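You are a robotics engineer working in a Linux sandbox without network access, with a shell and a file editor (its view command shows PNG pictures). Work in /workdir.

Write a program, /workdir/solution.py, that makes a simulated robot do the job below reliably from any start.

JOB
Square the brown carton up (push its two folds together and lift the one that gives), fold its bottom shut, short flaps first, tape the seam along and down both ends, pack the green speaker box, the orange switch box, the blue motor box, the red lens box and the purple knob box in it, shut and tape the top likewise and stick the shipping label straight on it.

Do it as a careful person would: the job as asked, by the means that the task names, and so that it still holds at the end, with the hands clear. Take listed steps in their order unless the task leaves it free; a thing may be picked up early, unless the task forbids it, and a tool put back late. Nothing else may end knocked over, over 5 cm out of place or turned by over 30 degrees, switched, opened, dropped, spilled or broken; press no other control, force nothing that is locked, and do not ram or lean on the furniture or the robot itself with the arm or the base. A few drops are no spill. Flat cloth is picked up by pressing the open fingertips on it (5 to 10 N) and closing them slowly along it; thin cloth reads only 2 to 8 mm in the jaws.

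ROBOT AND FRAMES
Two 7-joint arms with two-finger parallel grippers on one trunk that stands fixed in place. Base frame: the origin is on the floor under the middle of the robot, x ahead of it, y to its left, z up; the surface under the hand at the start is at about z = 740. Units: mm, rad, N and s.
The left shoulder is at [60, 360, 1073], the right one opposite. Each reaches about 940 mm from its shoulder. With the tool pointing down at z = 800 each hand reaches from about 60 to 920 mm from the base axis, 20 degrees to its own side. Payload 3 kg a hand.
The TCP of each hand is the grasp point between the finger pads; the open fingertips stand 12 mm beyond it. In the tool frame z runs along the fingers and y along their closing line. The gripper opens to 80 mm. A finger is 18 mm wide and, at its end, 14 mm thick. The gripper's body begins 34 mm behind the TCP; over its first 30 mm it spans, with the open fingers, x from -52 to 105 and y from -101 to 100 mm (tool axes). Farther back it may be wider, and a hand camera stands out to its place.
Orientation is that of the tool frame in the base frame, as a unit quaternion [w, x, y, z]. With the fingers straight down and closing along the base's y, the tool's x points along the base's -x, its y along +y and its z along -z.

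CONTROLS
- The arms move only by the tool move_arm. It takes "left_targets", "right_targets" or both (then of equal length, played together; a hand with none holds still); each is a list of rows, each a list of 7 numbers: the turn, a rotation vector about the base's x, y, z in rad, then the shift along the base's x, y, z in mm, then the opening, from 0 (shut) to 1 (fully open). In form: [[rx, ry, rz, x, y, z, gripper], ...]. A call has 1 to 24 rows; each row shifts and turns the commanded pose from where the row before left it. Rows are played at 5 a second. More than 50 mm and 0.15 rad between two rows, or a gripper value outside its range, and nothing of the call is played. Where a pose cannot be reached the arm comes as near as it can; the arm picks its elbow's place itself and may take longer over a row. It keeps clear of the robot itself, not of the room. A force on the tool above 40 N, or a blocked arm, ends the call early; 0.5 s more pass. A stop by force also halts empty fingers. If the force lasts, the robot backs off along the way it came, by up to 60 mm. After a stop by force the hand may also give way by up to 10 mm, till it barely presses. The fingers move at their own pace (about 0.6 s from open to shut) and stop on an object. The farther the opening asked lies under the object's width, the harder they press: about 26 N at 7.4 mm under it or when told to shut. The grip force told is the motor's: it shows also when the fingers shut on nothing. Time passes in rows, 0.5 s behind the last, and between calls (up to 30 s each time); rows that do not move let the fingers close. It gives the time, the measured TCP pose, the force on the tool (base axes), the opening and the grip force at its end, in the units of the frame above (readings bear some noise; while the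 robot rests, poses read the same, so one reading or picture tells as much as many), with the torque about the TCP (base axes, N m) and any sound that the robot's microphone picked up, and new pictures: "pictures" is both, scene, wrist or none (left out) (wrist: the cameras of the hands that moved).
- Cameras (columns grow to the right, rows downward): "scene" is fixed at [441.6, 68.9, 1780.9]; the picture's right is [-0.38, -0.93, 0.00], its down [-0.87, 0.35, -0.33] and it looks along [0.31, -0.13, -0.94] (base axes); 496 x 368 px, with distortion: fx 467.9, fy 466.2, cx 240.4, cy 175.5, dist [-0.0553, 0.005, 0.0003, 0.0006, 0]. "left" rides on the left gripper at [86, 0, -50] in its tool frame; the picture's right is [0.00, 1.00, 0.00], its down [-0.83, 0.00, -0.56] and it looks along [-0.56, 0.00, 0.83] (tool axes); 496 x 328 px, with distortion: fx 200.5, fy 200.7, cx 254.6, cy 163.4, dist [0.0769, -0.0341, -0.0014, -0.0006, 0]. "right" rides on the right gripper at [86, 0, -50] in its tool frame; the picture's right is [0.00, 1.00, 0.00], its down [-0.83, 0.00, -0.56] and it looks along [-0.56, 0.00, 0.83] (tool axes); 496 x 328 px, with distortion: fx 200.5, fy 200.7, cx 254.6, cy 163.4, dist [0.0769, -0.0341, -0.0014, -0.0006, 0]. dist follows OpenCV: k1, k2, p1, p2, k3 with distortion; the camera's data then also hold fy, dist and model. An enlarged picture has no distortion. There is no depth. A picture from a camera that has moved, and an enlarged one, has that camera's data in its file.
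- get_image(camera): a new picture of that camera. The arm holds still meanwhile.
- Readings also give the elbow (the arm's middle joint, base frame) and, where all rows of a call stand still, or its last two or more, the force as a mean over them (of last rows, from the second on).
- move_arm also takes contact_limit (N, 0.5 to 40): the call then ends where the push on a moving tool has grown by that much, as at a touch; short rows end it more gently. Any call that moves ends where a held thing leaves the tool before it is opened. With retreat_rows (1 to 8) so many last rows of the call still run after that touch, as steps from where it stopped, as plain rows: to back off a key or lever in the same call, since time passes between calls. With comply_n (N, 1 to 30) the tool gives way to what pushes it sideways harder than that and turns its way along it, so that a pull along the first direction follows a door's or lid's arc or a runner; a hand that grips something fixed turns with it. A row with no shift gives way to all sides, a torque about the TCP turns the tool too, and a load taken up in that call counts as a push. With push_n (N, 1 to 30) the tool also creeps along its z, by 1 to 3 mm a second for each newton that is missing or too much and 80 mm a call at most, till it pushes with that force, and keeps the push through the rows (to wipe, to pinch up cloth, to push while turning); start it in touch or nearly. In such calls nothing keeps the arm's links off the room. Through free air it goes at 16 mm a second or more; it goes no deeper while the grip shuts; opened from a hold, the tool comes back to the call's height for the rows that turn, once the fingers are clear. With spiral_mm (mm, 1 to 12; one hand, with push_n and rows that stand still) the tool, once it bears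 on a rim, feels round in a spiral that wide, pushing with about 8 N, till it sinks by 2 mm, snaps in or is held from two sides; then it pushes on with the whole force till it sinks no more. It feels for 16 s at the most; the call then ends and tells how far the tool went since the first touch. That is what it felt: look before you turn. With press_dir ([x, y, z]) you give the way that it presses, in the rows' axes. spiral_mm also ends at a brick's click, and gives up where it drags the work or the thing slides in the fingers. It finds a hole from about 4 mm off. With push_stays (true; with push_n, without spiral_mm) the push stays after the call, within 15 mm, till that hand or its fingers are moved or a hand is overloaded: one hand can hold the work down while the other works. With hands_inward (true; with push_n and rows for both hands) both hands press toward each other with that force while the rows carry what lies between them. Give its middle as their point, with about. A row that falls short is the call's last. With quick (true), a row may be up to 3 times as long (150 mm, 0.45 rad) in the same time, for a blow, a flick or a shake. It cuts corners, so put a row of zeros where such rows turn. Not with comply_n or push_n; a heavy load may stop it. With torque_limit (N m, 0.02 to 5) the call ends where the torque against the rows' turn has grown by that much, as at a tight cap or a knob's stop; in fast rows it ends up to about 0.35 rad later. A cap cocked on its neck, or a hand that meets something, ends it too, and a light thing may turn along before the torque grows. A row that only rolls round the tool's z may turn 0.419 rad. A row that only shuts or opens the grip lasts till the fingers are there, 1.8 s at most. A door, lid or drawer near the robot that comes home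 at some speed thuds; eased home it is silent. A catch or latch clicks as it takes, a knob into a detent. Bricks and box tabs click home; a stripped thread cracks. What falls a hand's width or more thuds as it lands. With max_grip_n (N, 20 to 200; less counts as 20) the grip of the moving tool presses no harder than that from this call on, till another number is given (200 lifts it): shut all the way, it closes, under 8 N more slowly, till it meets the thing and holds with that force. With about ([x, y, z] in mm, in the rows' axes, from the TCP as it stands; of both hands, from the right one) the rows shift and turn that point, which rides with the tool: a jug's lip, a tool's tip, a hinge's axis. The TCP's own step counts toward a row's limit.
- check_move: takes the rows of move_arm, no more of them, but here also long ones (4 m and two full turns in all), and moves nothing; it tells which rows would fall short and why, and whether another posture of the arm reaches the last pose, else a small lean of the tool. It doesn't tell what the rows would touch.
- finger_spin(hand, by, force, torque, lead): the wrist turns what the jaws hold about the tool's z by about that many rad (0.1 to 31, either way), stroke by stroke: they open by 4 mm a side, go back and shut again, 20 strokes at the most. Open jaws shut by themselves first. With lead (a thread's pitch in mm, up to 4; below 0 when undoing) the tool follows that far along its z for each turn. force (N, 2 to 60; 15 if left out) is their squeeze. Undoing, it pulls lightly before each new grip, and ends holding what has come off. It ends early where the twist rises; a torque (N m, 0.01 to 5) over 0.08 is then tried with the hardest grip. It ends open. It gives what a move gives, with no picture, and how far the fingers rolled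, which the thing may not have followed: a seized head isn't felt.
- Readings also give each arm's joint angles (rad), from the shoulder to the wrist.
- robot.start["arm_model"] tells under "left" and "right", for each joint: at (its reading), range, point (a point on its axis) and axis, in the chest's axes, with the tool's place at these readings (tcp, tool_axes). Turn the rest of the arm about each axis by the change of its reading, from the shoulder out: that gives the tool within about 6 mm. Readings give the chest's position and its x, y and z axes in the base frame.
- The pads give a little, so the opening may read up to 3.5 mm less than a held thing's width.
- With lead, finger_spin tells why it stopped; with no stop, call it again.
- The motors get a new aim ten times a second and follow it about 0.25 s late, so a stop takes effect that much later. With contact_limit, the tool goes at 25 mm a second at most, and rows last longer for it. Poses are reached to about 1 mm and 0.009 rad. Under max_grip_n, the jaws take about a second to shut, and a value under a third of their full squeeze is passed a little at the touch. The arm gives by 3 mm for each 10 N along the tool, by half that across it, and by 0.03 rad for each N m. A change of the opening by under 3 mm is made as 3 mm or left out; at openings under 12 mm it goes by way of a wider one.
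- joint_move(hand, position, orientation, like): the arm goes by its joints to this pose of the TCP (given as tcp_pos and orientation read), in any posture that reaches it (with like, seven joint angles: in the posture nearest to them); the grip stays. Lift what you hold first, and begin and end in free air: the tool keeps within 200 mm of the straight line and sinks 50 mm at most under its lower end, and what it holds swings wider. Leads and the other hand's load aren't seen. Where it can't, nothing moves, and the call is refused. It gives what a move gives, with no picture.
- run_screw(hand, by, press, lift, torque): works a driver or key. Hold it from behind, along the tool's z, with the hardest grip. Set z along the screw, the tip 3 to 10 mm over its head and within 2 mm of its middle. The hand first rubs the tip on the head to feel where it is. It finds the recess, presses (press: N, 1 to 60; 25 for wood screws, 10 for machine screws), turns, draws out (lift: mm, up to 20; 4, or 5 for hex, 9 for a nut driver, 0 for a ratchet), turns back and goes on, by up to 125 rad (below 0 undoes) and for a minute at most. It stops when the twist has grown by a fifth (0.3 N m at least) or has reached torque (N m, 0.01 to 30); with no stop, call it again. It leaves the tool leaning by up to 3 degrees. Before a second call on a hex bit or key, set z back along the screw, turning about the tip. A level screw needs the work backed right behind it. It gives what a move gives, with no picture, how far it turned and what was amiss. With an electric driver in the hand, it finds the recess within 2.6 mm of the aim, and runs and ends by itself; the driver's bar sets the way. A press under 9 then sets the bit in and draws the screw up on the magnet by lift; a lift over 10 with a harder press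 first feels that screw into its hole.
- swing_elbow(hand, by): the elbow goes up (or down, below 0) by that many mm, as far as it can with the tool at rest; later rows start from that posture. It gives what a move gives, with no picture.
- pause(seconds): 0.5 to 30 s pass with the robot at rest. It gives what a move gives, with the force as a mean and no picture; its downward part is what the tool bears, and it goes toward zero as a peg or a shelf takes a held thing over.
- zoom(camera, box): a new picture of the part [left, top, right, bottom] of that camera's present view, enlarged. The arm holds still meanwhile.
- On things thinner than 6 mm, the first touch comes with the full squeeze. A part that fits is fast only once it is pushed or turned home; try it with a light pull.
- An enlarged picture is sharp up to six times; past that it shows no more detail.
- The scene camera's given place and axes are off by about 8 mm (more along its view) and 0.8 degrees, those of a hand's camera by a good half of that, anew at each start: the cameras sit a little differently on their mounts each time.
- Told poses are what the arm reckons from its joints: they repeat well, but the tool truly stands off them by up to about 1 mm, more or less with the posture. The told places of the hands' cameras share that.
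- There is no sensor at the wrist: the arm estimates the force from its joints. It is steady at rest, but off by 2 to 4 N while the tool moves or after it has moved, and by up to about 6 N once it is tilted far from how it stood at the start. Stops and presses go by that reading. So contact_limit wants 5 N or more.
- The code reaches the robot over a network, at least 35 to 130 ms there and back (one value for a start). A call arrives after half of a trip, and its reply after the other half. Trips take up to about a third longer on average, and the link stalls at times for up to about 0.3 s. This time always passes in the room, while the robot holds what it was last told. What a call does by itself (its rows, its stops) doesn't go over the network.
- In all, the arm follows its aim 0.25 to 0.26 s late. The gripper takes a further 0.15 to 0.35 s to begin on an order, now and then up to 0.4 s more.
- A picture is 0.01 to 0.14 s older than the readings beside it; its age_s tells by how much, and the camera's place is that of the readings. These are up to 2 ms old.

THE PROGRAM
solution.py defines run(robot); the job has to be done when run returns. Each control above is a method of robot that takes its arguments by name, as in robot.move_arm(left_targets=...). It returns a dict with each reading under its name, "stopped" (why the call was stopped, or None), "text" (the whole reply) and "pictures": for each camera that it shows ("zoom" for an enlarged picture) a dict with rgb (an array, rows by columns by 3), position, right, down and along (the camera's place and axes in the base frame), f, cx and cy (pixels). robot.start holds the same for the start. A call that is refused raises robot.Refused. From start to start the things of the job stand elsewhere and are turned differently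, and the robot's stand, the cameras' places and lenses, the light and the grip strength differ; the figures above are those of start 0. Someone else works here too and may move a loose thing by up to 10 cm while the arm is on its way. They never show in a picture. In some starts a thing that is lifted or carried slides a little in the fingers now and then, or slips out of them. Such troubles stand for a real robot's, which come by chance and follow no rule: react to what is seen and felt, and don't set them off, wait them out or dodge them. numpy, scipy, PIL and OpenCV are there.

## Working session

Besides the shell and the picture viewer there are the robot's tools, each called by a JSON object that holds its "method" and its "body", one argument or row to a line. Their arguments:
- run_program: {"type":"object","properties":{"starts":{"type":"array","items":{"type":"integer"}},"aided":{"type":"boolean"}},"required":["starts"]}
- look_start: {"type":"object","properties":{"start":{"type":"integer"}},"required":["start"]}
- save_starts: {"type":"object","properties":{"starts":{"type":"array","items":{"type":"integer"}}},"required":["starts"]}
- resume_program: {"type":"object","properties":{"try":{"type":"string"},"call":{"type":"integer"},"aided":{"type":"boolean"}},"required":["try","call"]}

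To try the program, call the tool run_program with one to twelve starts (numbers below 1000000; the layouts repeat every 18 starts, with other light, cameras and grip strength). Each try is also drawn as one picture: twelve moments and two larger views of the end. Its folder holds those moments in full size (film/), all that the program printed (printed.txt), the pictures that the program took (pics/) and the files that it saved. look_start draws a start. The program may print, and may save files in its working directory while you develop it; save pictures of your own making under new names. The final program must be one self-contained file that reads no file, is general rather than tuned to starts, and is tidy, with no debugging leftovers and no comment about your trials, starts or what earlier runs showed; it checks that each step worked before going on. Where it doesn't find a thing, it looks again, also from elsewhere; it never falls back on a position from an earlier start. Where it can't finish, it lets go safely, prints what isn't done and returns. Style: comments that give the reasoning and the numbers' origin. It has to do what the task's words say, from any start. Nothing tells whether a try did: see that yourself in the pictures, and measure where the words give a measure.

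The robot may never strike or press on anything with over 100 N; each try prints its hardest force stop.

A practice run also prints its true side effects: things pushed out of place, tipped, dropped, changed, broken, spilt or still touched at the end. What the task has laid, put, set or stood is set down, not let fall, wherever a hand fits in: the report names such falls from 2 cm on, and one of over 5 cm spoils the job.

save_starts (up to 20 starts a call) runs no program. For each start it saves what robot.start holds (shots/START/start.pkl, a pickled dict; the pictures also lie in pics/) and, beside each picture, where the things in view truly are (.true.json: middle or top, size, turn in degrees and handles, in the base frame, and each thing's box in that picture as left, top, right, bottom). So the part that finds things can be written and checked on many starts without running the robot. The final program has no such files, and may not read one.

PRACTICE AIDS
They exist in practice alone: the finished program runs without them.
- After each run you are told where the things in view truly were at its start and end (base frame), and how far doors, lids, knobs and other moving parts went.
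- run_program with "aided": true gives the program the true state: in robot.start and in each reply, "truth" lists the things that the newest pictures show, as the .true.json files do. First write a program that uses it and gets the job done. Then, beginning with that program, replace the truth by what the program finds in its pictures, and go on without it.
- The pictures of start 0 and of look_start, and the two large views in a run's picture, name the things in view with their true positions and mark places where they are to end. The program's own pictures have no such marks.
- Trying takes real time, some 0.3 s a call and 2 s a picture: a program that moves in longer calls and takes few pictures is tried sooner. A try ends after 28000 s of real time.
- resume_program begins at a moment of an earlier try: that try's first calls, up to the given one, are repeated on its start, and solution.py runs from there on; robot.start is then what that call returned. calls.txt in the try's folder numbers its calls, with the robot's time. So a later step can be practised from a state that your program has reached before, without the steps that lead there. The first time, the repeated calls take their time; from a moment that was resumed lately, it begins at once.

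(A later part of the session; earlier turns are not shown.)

View /workdir/tmp/m.png

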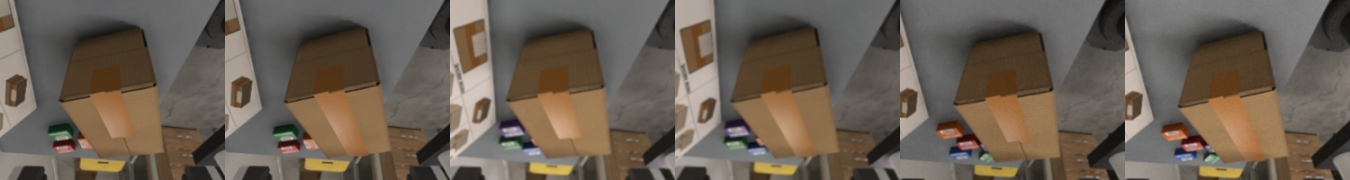

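```bash
cd /workdir && wc -l src/*.py && cat dev/final.py
```

```text
  254 src/a_core.py
  271 src/b_eyes.py
  336 src/c_carton.py
  318 src/d_tape.py
  233 src/e_boxes.py
   93 src/f_label.py
  422 src/g_job.py
   19 src/h_run.py
 1946 total
import re, ast, builtins, sys
s=''.join(open('/workdir/src/%s.py'%f).read() for f in ('a_core','b_eyes','c_carton','d_tape','e_boxes','f_label','g_job','h_run'))
s=re.sub(r'; (say|check)\(.*$','',s,flags=re.M)
s=re.sub(r'^ *(say|note_contrast)\(.*\n','',s,flags=re.M)
open('/workdir/solution.py','w').write(s)
t=ast.parse(s)
defined=set(dir(builtins)); used={}
for n in ast.walk(t):
    if isinstance(n,(ast.FunctionDef,ast.ClassDef)): defined.add(n.name)
    elif isinstance(n,ast.arg): defined.add(n.arg)
    elif isinstance(n,ast.alias): defined.add((n.asname or n.name).split('.')[0])
    elif isinstance(n,ast.ExceptHandler) and n.name: defined.add(n.name)
    elif isinstance(n,ast.Name):
        if isinstance(n.ctx,ast.Load): used[n.id]=n.lineno
        else: defined.add(n.id)
    elif isinstance(n,ast.Attribute): used.setdefault('.'+n.attr,n.lineno)
print('undefined:',[(k,v) for k,v in used.items() if k[0]!='.' and k not in defined])
print('unused:',[k for k in defined-set(dir(builtins)) if k not in used and '.'+k not in used and not k.startswith('__')])
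print(len(s.split('\n')),'lines; longest',max(map(len,s.split('\n'))),'; over 130:',sum(len(l)>130 for l in s.split('\n')))
print('words:',re.findall(r'(?i)\b(?:trials?|tries|starts?|runs?|truth|debug)\b',s))
```

```bash
cd /workdir && cat src/d_tape.py
```

```text
# ---------------------------------------------------------------- the tape gun

# The gun lies on its side plate. In its own frame x runs from the handle's middle to the head,
# y toward the roll's side and z away from the plate. These are its measures in that frame.
GUN_GRASP, GUN_BUTT, GUN_ROLL, GUN_ROLLER = vec(45, 0, 0), vec(-42, 0, 0), vec(130, 25, 0), vec(234, -35, 0)
ROLL_RADIUS, ROLLER_RADIUS = 55.0, 12.5
GUN_LEVEL = TABLE + 29   # the height of its middle as it lies
# The hand leans 26 degrees toward the gun's head: so its body rests on the handle and the gun cannot pivot.
GUN_HOLD = upright(EX, 26)


def disc(centre, radius, heights):
    return vec(*[centre + heading(angle) * radius + EZ * z for angle in range(0, 360, 20) for z in heights])


HANDLE = block((-58, 69), (-8.5, 8.5), (-16, 16))
HUB, ROLL = disc(GUN_ROLL, 34, (24,)), disc(GUN_ROLL, ROLL_RADIUS, (-24, 24))


def gun_frame(yaw, dip=0, roll=0):
    """The gun's axes: turned to a bearing, its head dipped, and rolled so that its roll goes down."""
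    return turn(EZ, yaw) @ turn(EY, dip) @ turn(EX, -roll)


def gun_shape(numbers):
    """The red parts of the lying gun: its handle, and the hub of its roll."""
    return posed([HANDLE + EZ * GUN_LEVEL, HUB + EZ * GUN_LEVEL], *numbers)


def find_gun(view):
    """x, y and yaw of the lying gun, from any two red patches that lie about as far apart as handle and hub."""
    red = blobs(coloured(view, "red"), 60)
    middles = [middle_of(view, blob, GUN_LEVEL + 15) for blob in red]
    guesses = [(*handle[:2], bearing_of(hub - handle) - bearing_of(GUN_ROLL))
               for handle, hub in itertools.permutations(middles, 2) if 90 < np.linalg.norm(hub - handle) < 170]
    return best_fit([view], [filled(view, red)], gun_shape, guesses)


def carrying(point, *angles):
    """The hand's waypoint for the gun's grasp point and its yaw, dip and roll."""
    return point, gun_frame(*angles) @ GUN_HOLD


def gun_grasp(gun, up=0, twist=0):
    return carrying(level(gun, GUN_LEVEL + up) + heading(gun[2]) * GUN_GRASP[0], gun[2] + twist)


def within_reach(gun):
    """The wrist cannot turn the camera nearer than 16 degrees to straight away from the shoulder.
    Where the gun points further right, the closing jaws swing it by what is missing."""
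    grasp = gun_grasp(gun)[0]
    yaw = max(gun[2], bearing_of(grasp - SHOULDER["right"]) + 16)
    return np.r_[(grasp - heading(yaw) * GUN_GRASP[0])[:2], yaw]


def turn_elbow_in(arms):
    """Only in this posture does the right wrist's range span both the gun's place and the seam."""
    arms.home("right")
    arms.one("right", carrying(vec(680, -400, 1050), 100))
    arms.posture("right", *carrying(vec(680, -400, 1050), 60), (1.3, 0.8, -1.45, 2.0, 1.1, 1.3, 0.95))


def take_gun(arms, eyes, gun):
    """Look at the gun once more from above it and grasp it. Gives its place as it lies in the jaws."""
    turn_elbow_in(arms)
    arms.one("right", gun_grasp(within_reach(gun), 220, 12) + (1.0,))
    gun, share = find_gun(eyes.view("right")); say(arms, 'gun', gun, share, gun_truth(), J(arms, 'right'))
    if share < 0.6:
        raise Trouble("the tape gun is not where it was")
    gun = within_reach(gun)
    arms.one("right", gun_grasp(gun, 120, 8) + (0.6,), gun_grasp(gun, 35))
    if not arms.one("right", gun_grasp(gun), step=5, contact_limit=20, may_stop=True) \
            and arms.position("right")[2] > GUN_LEVEL + 4:
        raise Trouble("the fingers came down on the tape gun")
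    arms.set_grip("right", 0); say(arms, 'gun gripped', arms.width('right'), J(arms, 'right'))
    if not 17 < arms.width("right") < 28:   # the handle reads 22 mm
        raise Trouble("the fingers missed the tape gun's handle")
    arms.shift("right", EZ * 35, step=10)
    return gun


def carry_gun(arms, *way):
    """Gently: the gun's weight lies far ahead of the jaws."""
    arms.one("right", *way, step=30, swing=0.1)


def low_way(gun, carton):
    """The grasp point and yaw of the gun on its way from its place to the carton, which it travels low:
    back from beside the label's feeder, then round to the carton's right end."""
    place, (x, y, _) = level(gun) + heading(gun[2]) * GUN_GRASP[0], carton.centre
    return [(place, gun[2]), (vec(x - 35, place[1], 0), 20), (vec(x + 20, y - 425, 0), 60), (vec(x + 40, y - 375, 0), 100)]


def carried_low(gun, carton):
    return [carrying(level(point, GUN_LEVEL + 35), yaw) for point, yaw in low_way(gun, carton)]


def roll_way(carton):
    """There, over free table, it is rolled on edge; it rises just enough for the roll and the hand."""
    return [carrying(carton.centre + (10, -380, 850), 108, 10, 45), carrying(carton.centre + (25, -365, 900), SEAM, 30, 90)]


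def lay_gun_down(arms, gun, carton):
    carry_gun(arms, *carried_low(gun, carton)[::-1])
    arms.one("right", gun_grasp(gun, 1), step=5, contact_limit=15, may_stop=True)
    arms.set_grip("right", 0.6)
    arms.one("right", gun_grasp(gun, 60), gun_grasp(gun, 220, 15))


def lay_strip(arms, eyes, gun, carton):
    """Bring the gun to the carton, tape the right end and the seam to beyond its middle, and come away.
    The tape sticks where the roller presses with 5 N or more. Rolled up the end wall, the gun would twist in
    the jaws, so it is pressed on there every 20 mm. On the top it rolls, and the tape snaps as the gun lifts."""
    def roller(point, dip):
        frame = gun_frame(carton.seam, dip, 90)
        return point - frame @ (GUN_ROLLER - GUN_GRASP), frame @ GUN_HOLD

    # The dips keep the handle so near to level that the press does not lever it out of the jaws,
    # and the blade off the card.
    def wall(depth, gap):
        return roller(carton.at(-(HALF_LONG + BOARD + ROLLER_RADIUS + gap), 0, SHUT_END - depth + gap * 0.4), 37)

    def seam(along, gap):
        return roller(carton.at(along, 0, SHUT_END + ROLLER_RADIUS + gap), 70)

    def check_grip():
        # The hand's camera sees the hub from 60 mm away: a slide of 3 mm changes a tenth of it.
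        now = coloured(eyes.view("right"), "red"); say(arms, 'in hand %.2f' % (np.sum(now & grasped) / np.sum(now | grasped)), piv(arms))
        if np.sum(now & grasped) < 0.8 * np.sum(now | grasped):
            raise Trouble("the tape gun has slid in the fingers")

    def press(pose, where, first, normal):
        # Edge in until the tape is heard to come off the roll, or the card pushes back firmly.
        arms.one("right", pose(where, first + 4), step=8)
        free = arms.force("right") @ normal
        for gap in np.arange(first, -17, -1.5):
            arms.sounds = ""
            arms.one("right", pose(where, gap), step=3)
            if "rip" in arms.sounds or arms.force("right") @ normal - free > 10:
                break
        say(arms, 'press %d %.1f' % (where, gap), free)
        return gap

    grasped = coloured(eyes.view("right"), "red")
    carry_gun(arms, *carried_low(gun, carton), *roll_way(carton))
    way_back = roll_way(carton)[::-1]
    try:
        check_grip()
        carry_gun(arms, wall(48, 20))
        gap = 2
        for depth in (48, 30, 10):
            gap = press(wall, depth, gap + 3, -carton.along)
            arms.one("right", wall(depth, gap + 10), step=5)
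        check_grip()
        arms.one("right", wall(-15, gap + 10), step=10)
        way_back = [seam(-150, 100), wall(-40, 50)] + way_back
        arms.one("right", seam(-104, 7), step=10, swing=0.06)
        gap = press(seam, -104, 2, EZ)
        for along in range(-84, 17, 20):
            arms.one("right", seam(along, gap - 2), step=7); say(arms, along)
        arms.one("right", seam(along, 100), step=20); say(arms, 'lifted', piv(arms))
    finally:
        if arms.holds("right", 15):
            arms.shift("right", EZ * 15)
            carry_gun(arms, *way_back)


# ---------------------------------------------------------------- a tape gun that has fallen

# The ways in which the gun can rest: the height of its handle's middle, its dip and its roll.
# On its plate, plate up, on roll and butt, on roll and roller, on butt and roller.
GUN_RESTS = (GUN_LEVEL, 0, 0), (GUN_LEVEL, 0, 180), (TABLE + 32, -20, 90), (TABLE + 168, 48, 90), (TABLE + 27, -8, -90)


def find_fallen_gun(views):
    """The middle of the gun's handle and its yaw, dip and roll, from its red handle and its roll."""
    reds = [filled(view, blobs(coloured(view, "red"), 60)) for view in views]
    masks = [filled(view, blobs(red | coloured(view, "brown"), 60)) for view, red in zip(views, reds)]

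    def shape(numbers):
        return [part @ gun_frame(*numbers[3:]).T + numbers[:3] for part in (HANDLE, ROLL)]

    def cover(numbers):
        # How much of the handle is red and of the roll brown. The plate may hide the roll: it counts less.
        handle, roll = shape(numbers)
        return np.mean([0.7 * share_of(red, view, handle) + 0.3 * share_of(mask, view, roll)
                        for view, red, mask in zip(views, reds, masks)])

    guesses = []
    for view, red in zip(views, reds):
        for blob, (z, dip, roll) in itertools.product(blobs(red), GUN_RESTS):
            (x, y), sides, yaw = cv2.minAreaRect(view.on_level(blob[:, 0], z)[:, :2].astype(np.float32))
            if 450 < x < 1050 and -900 < y < 50 and 60 < max(sides) < 200:
                guesses += [vec(x, y, z, yaw + 90 * (sides[1] > sides[0]) + back, dip, roll) for back in (0, 180)]
    fits = [fit(views, masks, shape, guess) for guess in sorted(guesses, key=cover)[-6:]]
    return best_of([(numbers, share * cover(numbers)) for numbers, share in fits if TABLE < numbers[2] < TABLE + 250])


def over_gun(arms, point, camera):
    """Bring the open right hand, fingers down, over a point, with the camera toward a bearing from 90 to 380."""
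    arms.home("right")
    first, last = arms.aim["right"][0], vec(min(point[0], 800), point[1], 970)
    arms.one("right", *[(first + (last - first) * part, upright(heading(180 + (camera - 180) * part)), 1.0)
                        for part in (0.5, 1)])


def close_on_gun(arms, point, axes, grip, least, most):
    """Go in along the fingers and shut them on a part that is between least and most mm thick."""
    arms.one("right", (point - axes[:, 2] * 70, axes, grip), (point - axes[:, 2] * 40, axes))
    arms.one("right", (point, axes), step=5, contact_limit=12)
    arms.set_grip("right", 0); say(arms, 'fallen gun gripped', arms.width('right'))
    if not least < arms.width("right") < most:
        raise Trouble("the fingers missed the fallen tape gun")


def retake_gun(arms, fallen, carton):
    """Take the gun that stands with its handle up just as it is held for taping, and carry it back from the carton."""
    point, axes = carrying(fallen[:3] + gun_frame(*fallen[3:]) @ GUN_GRASP, *fallen[3:])
    turn_elbow_in(arms)
    arms.one("right", (level(point - axes[:, 2] * 80, 1070), axes, 0.6))
    close_on_gun(arms, point, axes, 0.6, 17, 28)
    arms.shift("right", EZ * 25, step=10)
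    carry_gun(arms, *roll_way(carton)[::-1])


def topple_gun(arms, fallen, place):
    """Take the gun that stands on edge by the top of its roll, carry it to a free place,
    lean it far over toward its plate and let it sink onto that."""
    yaw, dip, _ = fallen[3:]
    frame = gun_frame(*fallen[3:])
    centre, axle = fallen[:3] + frame @ GUN_ROLL, frame[:, 2]
    edge = unit(np.cross(axle, EZ))
    camera = 170 + (bearing_of(edge) - 170) % 180
    # The gun that stands on its roll leaves room for the hand and its camera only between handle and roller.
    slant = dip - np.clip(dip, -25 if cosd(camera - yaw) < 0 else 10, 15) if frame[2, 1] < 0 else 0
    slanting = turn(heading(yaw + 90), slant)
    axes = slanting @ tool(np.cross(axle, edge), heading(camera))
    grasp = centre - axes[:, 2] * 35 - axle * 2
    over_gun(arms, grasp - axes[:, 2] * 120, camera)
    close_on_gun(arms, grasp, axes, 1.0, 42, 62)
    twist = np.clip(wrap(35 - yaw), 180 - camera, 370 - camera)

    def pose(part, lean, up):
        # Leaning by 48 degrees, the hand's body is still 20 mm over the table and the roll's middle 57 mm.
        new = turn(EZ, twist * part) @ turn(edge, lean - np.degrees(np.arcsin(axle[2]))) @ slanting.T
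        return level(centre + (place - centre) * part, TABLE + 57 + up) + new @ (grasp - centre), new @ axes

    arms.shift("right", EZ * 25, step=10)
    carry_gun(arms, *[pose(part, 0, 35) for part in (0, 0.25, 0.5, 0.75, 1)], pose(1, 48, 25))
    arms.one("right", pose(1, 48, 1), step=5, contact_limit=10, may_stop=True)
    arms.set_grip("right", 1.0)
    arms.shift("right", arms.aim["right"][1][:, 2] * -70, step=8)


def slide_gun(arms, fallen, way, label):
    """Pinch the top of the lying gun's handle and slide it along a way of (grasp point, yaw),
    as far as the wrist turns. So high a pinch keeps the hand's body above the label."""
    frame = gun_frame(*fallen[3:])
    yaw = (fallen[3] + 60) % 360 - 60
    butt_side = 180 * (yaw < 195)

    def clear_of_label(along):
        return min(np.linalg.norm(level(fallen[:3] + frame[:, 0] * along - label)), 110)

    along = max((40, 15, -10, -35), key=clear_of_label)
    point = fallen[:3] + frame[:, 0] * along + EZ * 17
    over_gun(arms, point, yaw + butt_side)
    close_on_gun(arms, point, upright(heading(yaw + butt_side)), 0.6, 14, 38)
    # The gun first comes back from the feeder and the carton, and then turns.
    way = [(point, aim) for point, aim in way if aim < yaw + 25 and aim + butt_side > 95] or way[-1:]
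    way.insert(0, (way[0][0], yaw))
    arms.one("right", *[(level(point, GUN_LEVEL + 17) + heading(aim) * (along - GUN_GRASP[0]),
                         upright(heading(aim + butt_side))) for point, aim in way], step=12, swing=0.06)
    arms.set_grip("right", 0.6)


def turn_gun(arms, fallen, place):
    """Lift the gun that lies plate up by its butt, so that it swings down between the fingers,
    and lay it down on its plate with its head at a place."""
    yaw, last_yaw, length = fallen[3], 20, GUN_ROLLER[0] + ROLLER_RADIUS - GUN_BUTT[0]
    butt = level(fallen[:3] + heading(yaw) * GUN_BUTT[0], GUN_LEVEL - 4)
    head = butt + heading(yaw) * length

    def pose(part, angle, lean=0, up=0):
        # The hand goes on an arc about the head; the angle is the gun's from plumb.
        ahead = heading(yaw + (last_yaw - yaw) * part)
        height = TABLE + 29 * sind(angle) + length * cosd(angle) + up
        point = level(head + (place - head) * part, height) - ahead * length * sind(angle)
        return point, turn(np.cross(ahead, EZ), lean) @ upright(heading(yaw + (last_yaw + 180 - yaw) * part))

    over_gun(arms, butt, yaw)
    close_on_gun(arms, butt, upright(heading(yaw)), 0.6, 14, 30)
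    carry_gun(arms, *[pose(0, angle) for angle in range(80, 29, -10)],
              *[pose(part, 20, 0, 45) for part in (0, 0.25, 0.5, 0.75, 1)]); say(arms, 'hangs', hang(arms))
    # Leaning the hand tips the gun past plumb, against the friction of the pads.
    carry_gun(arms, pose(1, 20, 50, 45)); say(arms, 'leans', hang(arms))
    carry_gun(arms, *[pose(1, angle, np.interp(angle, (45, 80), (50, 0))) for angle in range(20, 91, 5)]); say(arms, 'laid', hang(arms))
    arms.set_grip("right", 0.6)


def bare_spots(views, carton):
    """How many spots of the seam's right half and of the right end show tape in none of the views.
    Tape is a deeper orange than the card on both sides of it, unless the lamps glare on it:
    it raises (red - blue) / (red + blue) by 0.2 to 0.3, while bare card varies by 0.06."""
    def contrast(view, along, up):
        red, _, blue = np.moveaxis(cv2.blur(view.rgb.astype(np.float32), (3, 3)), 2, 0)
        depth = (red - blue) / (red + blue + 1)
        tape, card = (np.median(sample(depth, view.project(vec(*[carton.at(along, far, up) for far in fars]))))
                      for fars in ((-12, -8, 8, 12), (-55, -45, 45, 55)))
        return tape - card

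    on_top = [max(contrast(view, along, SHUT_END) for view in views) for along in range(-100, 11, 10)]
    on_end = [max(contrast(view, -HALF_LONG - BOARD, SHUT_END - down) for view in views if view.hand == "right")
              for down in (12, 26, 40)]
    note_contrast(vec(*on_top, *on_end))
    return sum(found < 0.1 for found in on_top + on_end)
```

```bash
cd /workdir && cat src/g_job.py src/h_run.py
```

```text
# ---------------------------------------------------------------- the job

class Job:
    """The steps of the job, and what is known of the things."""

    def __init__(self, robot):
        self.arms = Arms(robot)
        self.eyes = Eyes(self.arms)
        self.boxes, self.views, self.flaws = {}, [], []
        self.spot = self.label = self.gun = self.flat = self.lying = self.carton = None

    def attempt(self, act):
        """Do something; if it goes wrong, say so and get the hands clear."""
        try:
            act()
        except Trouble as trouble:
            print("Drawing back:", trouble)
            self.arms.draw_back()

    def until(self, done, act, goes=4):
        """Act and check, again and again. The check also finds out how things stand for the next go."""
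        for _ in range(goes):
            self.attempt(act)
            if done():
                return True
        return False

    def must(self, done, act, complaint, goes=4):
        if not self.until(done, act, goes):
            raise Trouble(complaint)

    # ---- finding things

    def survey(self):
        """Find all the things, and choose the spot on which the carton is worked on."""
        views = self.eyes.survey()
        left, right = views[0::2], views[1::2]

        def find(hand, finder, views, name, z):
            found, share = best_of(map(finder, views))
            # What the survey missed is sought from the middle of that hand's half of the table.
            return found if share > 0.6 else self.eyes.search(hand, finder, vec(750, 300 * SIDE[hand], z), name)[0]

        for colour in BOXES:
            self.boxes[colour] = find("left", lambda view: find_box(view, colour), left[:2] + left[3:4],
                                      colour + " box", BOX_TOP)
        self.gun = find("right", find_gun, right[:2], "tape gun", GUN_LEVEL)
        self.label = find("right", find_label, right, "label", LABEL_LEVEL)
        # The carton is sought outward from the table's middle; it is looked at again before it is touched.
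        self.flat = find_card([right[1], right[3], left[3]], flat_shape, vec(690, -40, -90))[0]
        # The gun's roll swings out 180 mm beyond the carton's middle and must clear the label's near end.
        self.spot = vec(np.clip(self.label[0] - 235, 630, 660), -5, 0); check('survey', self)

    def see(self, *cases):
        """Look at the carton. Gives which of the cases (shape, guess) fits it best, and with what numbers."""
        shape, guess = cases[0]
        middle = np.vstack(shape(guess)).mean(axis=0)
        for bearing, tilt, enough in ((65, 38, 0.7), (40, 30, 0.65), (80, 45, 0.55)):
            self.views = self.eyes.overview(middle, bearing, tilt)
            fits = [find_card(self.views, shape, guess) for shape, guess in cases]
            # The first case is the expected one, and wins a near tie.
            case = int(np.argmax([share - 0.02 * (number > 0) for number, (_, share) in enumerate(fits)]))
            say(self.arms, 'see', case, fits[case][0], *['%.2f' % share for _, share in fits], angles())
            if fits[case][1] > enough:
                return case, fits[case][0]
        raise Trouble("the carton is not as it should be")

    def standing(self, flaps):
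        """The case that the carton stands where it was, with its flaps at these angles."""
        return standing_shape(self.carton.foot), np.r_[self.carton.centre[:2], self.carton.seam, flaps]

    def stands(self, found):
        """Take note of the standing carton. It looks the same after half a turn: the nearer bearing is the true one."""
        seam = self.carton.seam + wrap(found[2] - self.carton.seam, 180)
        self.carton = Carton(found, seam, self.carton.foot, tuple(np.clip(found[3:], -110, 95)))
        return np.array(self.carton.flaps)

    def see_flaps(self, *guesses):
        """Find the standing carton. Gives the angles of its flaps: left, right, far and near."""
        return self.stands(self.see(*map(self.standing, guesses))[1])

    def has_moved(self, hand, flaps):
        """A glance with the idle hand while the other one works: is the carton still there?"""
        found, share = find_card([self.eyes.view(hand)], *self.standing(flaps)); say(self.arms, 'glance', found, '%.2f' % share, angles())
        return share > 0.55 and np.linalg.norm(level(found) - self.carton.centre) > 15

    def off_the_spot(self, seam=SEAM):
        return np.linalg.norm(self.carton.centre - self.spot) > 18 or abs(self.carton.seam - seam) > 6

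    # ---- the boxes

    def look_for_box(self, colour):
        """Find a box anew, and note which others have moved. One that has fallen on a narrow side is laid flat."""
        for _ in range(3):
            near = level(self.boxes[colour], BOX_TOP)
            found, view = self.eyes.search("left", lambda view: find_box_any_way_up(view, colour), near, colour + " box")
            self.boxes[colour], height = found[:3], found[5]
            if height == BOX_SIZE[2]:
                break
            over_box(self.arms, found); say(self.arms, 'standing', colour, found, box_truth(colour))
            lay_box_flat(self.arms, found, height)
        for other in self.boxes:
            found, share = find_box(view, other)
            if share > 0.8 and np.linalg.norm(level(found - self.boxes[other])) > 12:
                self.boxes[other] = found; say(self.arms, 'moved', other, found, box_truth(other))
        return self.boxes[colour]

    def take_box(self, colour):
        """Grasp a box. One that is out of reach or hemmed in is first slid to where there is room."""
        for slides_left in (3, 2, 1, 0):
            box = self.look_for_box(colour)
            way = way_to_room(box, [self.boxes[other] for other in self.boxes if other != colour], self.carton)
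            say(self.arms, colour, box, box_truth(colour), way)
            over_box(self.arms, box)
            if not way.any() or not slides_left:
                return grasp_box(self.arms, self.eyes, colour, box)
            slide_box(self.arms, box, way)
            self.boxes[colour] = box + way

    def clear_the_spot(self):
        """Put aside the boxes that lie where the carton is to be worked on."""
        arms, carton, plan = self.arms, Carton(self.spot, SEAM, SHUT_END), []

        def blocked(colour, place):
            return any(overlap(place, (80, 55), self.boxes[other], (80, 55)) for other in self.boxes if other != colour)

        def park():
            if not plan or blocked(*plan[0]):
                plan[:] = parking_moves(self.boxes, carton)
            colour, place = plan[0]
            self.take_box(colour)
            set_box_down(arms, self.boxes[colour] if blocked(colour, place) else place)
            if not blocked(colour, place):
                self.boxes[colour] = plan.pop(0)[1]

        def clear():
            return not any(in_the_way(box, carton) for box in self.boxes.values())

        arms.home(*HANDS)
        if not clear():
            self.must(clear, park, "the boxes could not be put aside", 14)

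    def pack_box(self, colour, place):
        """Put one box in the carton, on which the right hand's camera keeps an eye."""
        arms = self.arms

        def put():
            arms.one("right", looking(self.carton.at(0, 0, 0), 85, 52, 500))
            self.take_box(colour)
            try:
                arms.one("left", (level(arms.aim["left"][0], 950), None), in_carton(self.carton, place, 950))
                if self.has_moved("right", self.carton.flaps):
                    raise Trouble("the carton has moved")
                put_in(arms, self.carton, place)
            except Trouble:
                if arms.holds("left", 40):
                    arms.rise("left", 950)
                    set_box_down(arms, self.boxes[colour])
                raise

        def packed():
            if arms.aim["left"][0][1] > 150:   # the hand has drawn back
                self.see_flaps(self.carton.flaps)
                arms.home(*HANDS)
                over_box(arms, self.carton.centre)
            arms.one("left", in_carton(self.carton, (0, 990, 0)))
            found = is_packed(self.eyes.view("left"), colour, self.carton); say(arms, 'packed', colour, found, box_truth(colour))
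            return found

        self.must(packed, put, "the %s box could not be packed" % colour)
        del self.boxes[colour]

    def pack(self):
        self.arms.home("right")
        for number, colour in enumerate(BOXES):
            self.pack_box(colour, PLACES[number])
            if number < 2:
                self.attempt(lambda: widen_gap(self.arms, self.carton))
        self.see_flaps(self.carton.flaps)

    # ---- the carton

    def square(self):
        def act():
            for slides_left in (3, 2, 1, 0):
                self.arms.home(*HANDS)
                if np.all(abs(self.flat - FLAT_PLACE) < (12, 12, 4)) or not slides_left:
                    return square_up(self.arms, self.flat)
                slide_flat(self.arms, self.flat)
                self.flat = self.see((flat_shape, FLAT_PLACE))[1]

        def squared():
            case, found = self.see((lying_shape(OPEN_END), np.r_[FLAT_PLACE[:2] - (0, 143), 0, 0]), (flat_shape, self.flat))
            if case:
                self.flat = found
            else:
                self.lying = found
            return not case and abs(found[3]) < 12

        self.flat = self.see((flat_shape, self.flat))[1]
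        self.must(squared, act, "the carton could not be squared up")

    def stand(self, foot):
        """Stand the lying carton on its far end, which reaches foot mm from the walls' middle."""
        def act():
            self.arms.home("right")
            if self.lying is None:
                carry_by_flap(self.arms, self.carton, self.spot)
            else:
                stand_up(self.arms, self.lying, foot, self.spot)

        def stood():
            self.carton = Carton(self.spot, SEAM, foot)
            case, found = self.see(self.standing(STANDING), (lying_shape(foot), lain))
            self.lying = found if case else None
            if not case:
                self.stands(found)
            return not case and not self.off_the_spot()

        lain = self.lying
        self.must(stood, act, "the carton could not be stood up")

    def shut(self, empty):
        """Fold the upper end shut. Short flaps go in as deep as there is room: to 148 degrees, or to 112 over the boxes.
        They come to rest at about 0.6 of that; a flap that stays at over 20 degrees has been folded."""
        def shorts_in():
            rest, longs = 88 if empty else 65, self.carton.flaps[2:]
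            cases = [(left, right, *longs) for left in (rest, self.carton.flaps[0])
                     for right in (rest, self.carton.flaps[1])]
            return min(self.see_flaps(*cases)[:2]) > 20

        def longs_in():
            cases = [(80, 80, far, near) for far in (48, self.carton.flaps[2]) for near in (48, self.carton.flaps[3])]
            return min(self.see_flaps(*cases)[2:]) > 25

        self.must(shorts_in, lambda: fold_short_flaps(self.arms, self.carton, 148 if empty else 112),
                  "the short flaps do not stay in")
        if not empty:
            # Packing may have shifted the carton, and the far flap's tip is only just within reach.
            self.turn_to(SEAM)
        self.must(longs_in, lambda: fold_long_flaps(self.arms, self.carton, empty), "the long flaps do not stay in")

    def turn_to(self, seam):
        """Turn the shut carton, stroke by stroke, and bring it to the spot."""
        def stroke():
            # Both arms reach round the carton while the line between the hands bears 50 to 147 degrees.
            missing = seam - self.carton.seam
            firsts = [first for first in self.carton.seam % 90 + vec(0, 90) if 45 < first < 147]
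            first = min(firsts, key=lambda first: abs(first + missing - 105))
            self.carton = turn_carton(self.arms, self.carton, first, np.clip(first + missing, 50, 140), self.spot)

        def there():
            self.see_flaps(self.carton.flaps, (80, 80, 48, 48))
            return not self.off_the_spot(seam)

        if self.off_the_spot(seam):
            self.must(there, stroke, "the carton could not be turned", 7)
        self.carton = Carton(self.carton.centre, self.carton.seam % 180, self.carton.foot, self.carton.flaps)

    def look_for_gun(self):
        """Where the gun lies and which way up: its handle's middle, and its yaw, dip and roll."""
        near, views = vec(self.carton.centre[0] + 70, (self.gun[1] - 340) / 2, GUN_LEVEL), []
        self.arms.home("right")

        def look(*stop):
            self.arms.one("right", looking(near, *stop), may_stop=True)
            views.append(self.eyes.view("right"))

        # Six numbers take three views. With each further view, a poorer fit will do.
        look(-10, 30, 520)
        look(35, 35, 400)
        for *stop, enough in ((-50, 35, 400, 0.5), (-5, 25, 380, 0.4), (-30, 50, 450, 0.3)):
            look(*stop)
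            found, share = find_fallen_gun(views[-3:]); say(self.arms, 'fallen', len(views), found, '%.2f' % share, true_fallen())
            if share > enough:
                return found
        raise Trouble("the tape gun is not to be seen")

    def put_gun_back(self):
        """Bring a gun that has fallen, or was set down on the way, back to its place.
        Each go takes it one stage nearer: from standing to lying, from plate up to plate down, and then home."""
        arms, way, free = self.arms, low_way(self.gun, self.carton)[::-1], self.carton.centre - EY * 375

        def act():
            yaw, upness = fallen[3] % 360, gun_frame(*fallen[3:])[2, 2]
            if fallen[2] > TABLE + 130 and 90 < yaw < 150 and gun_frame(*fallen[3:])[2, 1] < -0.5:
                retake_gun(arms, fallen, self.carton)
                lay_gun_down(arms, within_reach(self.gun), self.carton); say(arms, 'retaken')
            elif abs(upness) < 0.55:
                topple_gun(arms, fallen, free); say(arms, 'toppled')
            elif upness > 0:
                slide_gun(arms, fallen, way, self.label); say(arms, 'slid')
            elif np.linalg.norm(level(fallen) - way[0][0]) > 80 or not 98 < yaw < 130 or upness > -0.95:
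                slide_gun(arms, fallen, [(way[0][0], 112)], self.label); say(arms, 'slid free')
            else:
                turn_gun(arms, fallen, free + (140, 45, 0)); say(arms, 'turned')
            arms.rise("right", 960)

        def back():
            fallen[:] = self.look_for_gun()
            return any(np.linalg.norm(level(fallen) - level(place)) < 20
                       and Rotation.from_matrix(gun_frame(*fallen[3:]).T @ gun_frame(place[2])).magnitude() < np.radians(12)
                       for place in (self.gun, within_reach(self.gun)))

        fallen = np.zeros(6)
        if not back():
            self.must(back, act, "the tape gun could not be put back", 8)

    def fetch_gun(self):
        """Take the gun. Where someone has moved it, that is its place from now on."""
        try:
            gun = take_gun(self.arms, self.eyes, self.gun)
        except Trouble:
            self.arms.draw_back()
            self.gun = self.look_for_gun()[[0, 1, 3]]
            self.gun[2] = wrap(self.gun[2])
            raise
        if np.linalg.norm(level(gun - self.gun)) > 35:
            self.gun = gun
        return gun

    def tape_half(self):
        """Tape the right end and the right half of the seam."""
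        arms = self.arms

        def act():
            self.turn_to(SEAM)
            hold_seam(arms, self.carton)
            if self.has_moved("right", SHUT):
                raise Trouble("the carton has moved")
            gun = self.fetch_gun()
            try:
                try:
                    lay_strip(arms, self.eyes, gun, self.carton)
                finally:
                    if arms.holds("right", 15):
                        lay_gun_down(arms, within_reach(self.gun), self.carton)
            except Trouble:
                arms.draw_back()
                self.put_gun_back()
                raise
            release_seam(arms, self.carton)

        def taped():
            arms.home("right")
            arms.one("right", looking(self.carton.at(-70, 0, SHUT_END), 100, 50, 300))
            view = self.eyes.view("right")
            self.see_flaps(SHUT, (80, 80, 48, 48))
            return bare_spots([view] + self.views, self.carton) == 0

        if not self.until(taped, act):
            if min(self.carton.flaps[2:]) < 75:
                raise Trouble("the tape does not hold")
            self.flaws.append("the tape has gaps")

    def tape(self):
        """No arm reaches round both ends with the gun, so two strips overlap in the middle of the seam."""
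        self.tape_half()
        self.turn_to(SEAM - 180)
        self.tape_half()

    def turn_over(self):
        """Two quarter turns: the carton is laid on its side, and stood up again by an open flap."""
        def act():
            self.turn_to(90)
            tip_over(self.arms, self.carton)

        def lies():
            guess = np.r_[(self.spot + EX * 30)[:2], 0, 0]
            case, found = self.see((lying_shape(SHUT_END), guess), self.standing(SHUT))
            if case:
                self.stands(found)
            self.lying = found
            return not case

        self.must(lies, act, "the carton could not be tipped over")
        self.stand(SHUT_END)

    def spread(self):
        self.must(lambda: max(self.see_flaps((-63, -63, -53, -53), self.carton.flaps)) < -40,
                  lambda: spread_flaps(self.arms, self.carton), "the top flaps do not stay out")

    def put_label(self):
        """Take the label from the feeder and stick it on. Only a label that lies flat shows its true size."""
        arms, top = self.arms, self.carton.at(0, 0, SHUT_END + 1)[2]

        def take():
            arms.home("right")
            self.label = self.eyes.search("right", find_label, level(self.label, LABEL_LEVEL), "label")[0]; say(arms, 'label', self.label, lab(arms, None))
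            take_label(arms, self.label)

        def stick():
            if not arms.holds("right", LABEL_THICKNESS / 2):
                return press_label(arms, self.carton, LABEL_PRESSES)
            arms.one("left", looking(self.carton.at(0, 0, 0), -85, 52, 500))
            if self.has_moved("left", SHUT):
                self.see_flaps(SHUT)
            stick_label(arms, self.carton)

        def stuck():
            self.see_flaps(SHUT)
            found, share = best_of(find_label(view, top) for view in self.views); say(arms, 'end', found, share, lab(arms, None))
            return share > 0.6 and abs(wrap(found[2] - self.carton.seam, 180)) < 8

        self.must(lambda: arms.holds("right", LABEL_THICKNESS / 2), take, "the label could not be taken")
        self.must(stuck, stick, "the label is not seen to lie flat and straight", 2)

    def steps(self):
        return [("find the things", self.survey),
                ("make room for the carton", self.clear_the_spot),
                ("square the carton up", self.square),
                ("stand it bottom up", lambda: self.stand(OPEN_END)),
                ("fold its bottom shut", lambda: self.shut(True)),
                ("tape its bottom", self.tape),
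                ("turn it over", self.turn_over),
                ("spread its top flaps", self.spread),
                ("pack the five boxes", self.pack),
                ("fold its top shut", lambda: self.shut(False)),
                ("tape its top", self.tape),
                ("stick the label on", self.put_label)]


def run(robot):
    job = Job(robot)
    steps = job.steps()
    try:
        while steps:
            steps[0][1]()
            del steps[0]
    except Exception as trouble:   # whatever it is, the hands have to come away safely
        print("Cannot go on:", trouble)
        print("Not done:", ", ".join(name for name, _ in steps))
    for flaw in job.flaws:
        print("Not as it should be:", flaw)
    try:
        job.arms.draw_back()
        job.arms.move(**{hand: [(None, None, 1.0)] for hand in HANDS})
    except Trouble as trouble:
        print("The hands could not be brought home:", trouble)
```

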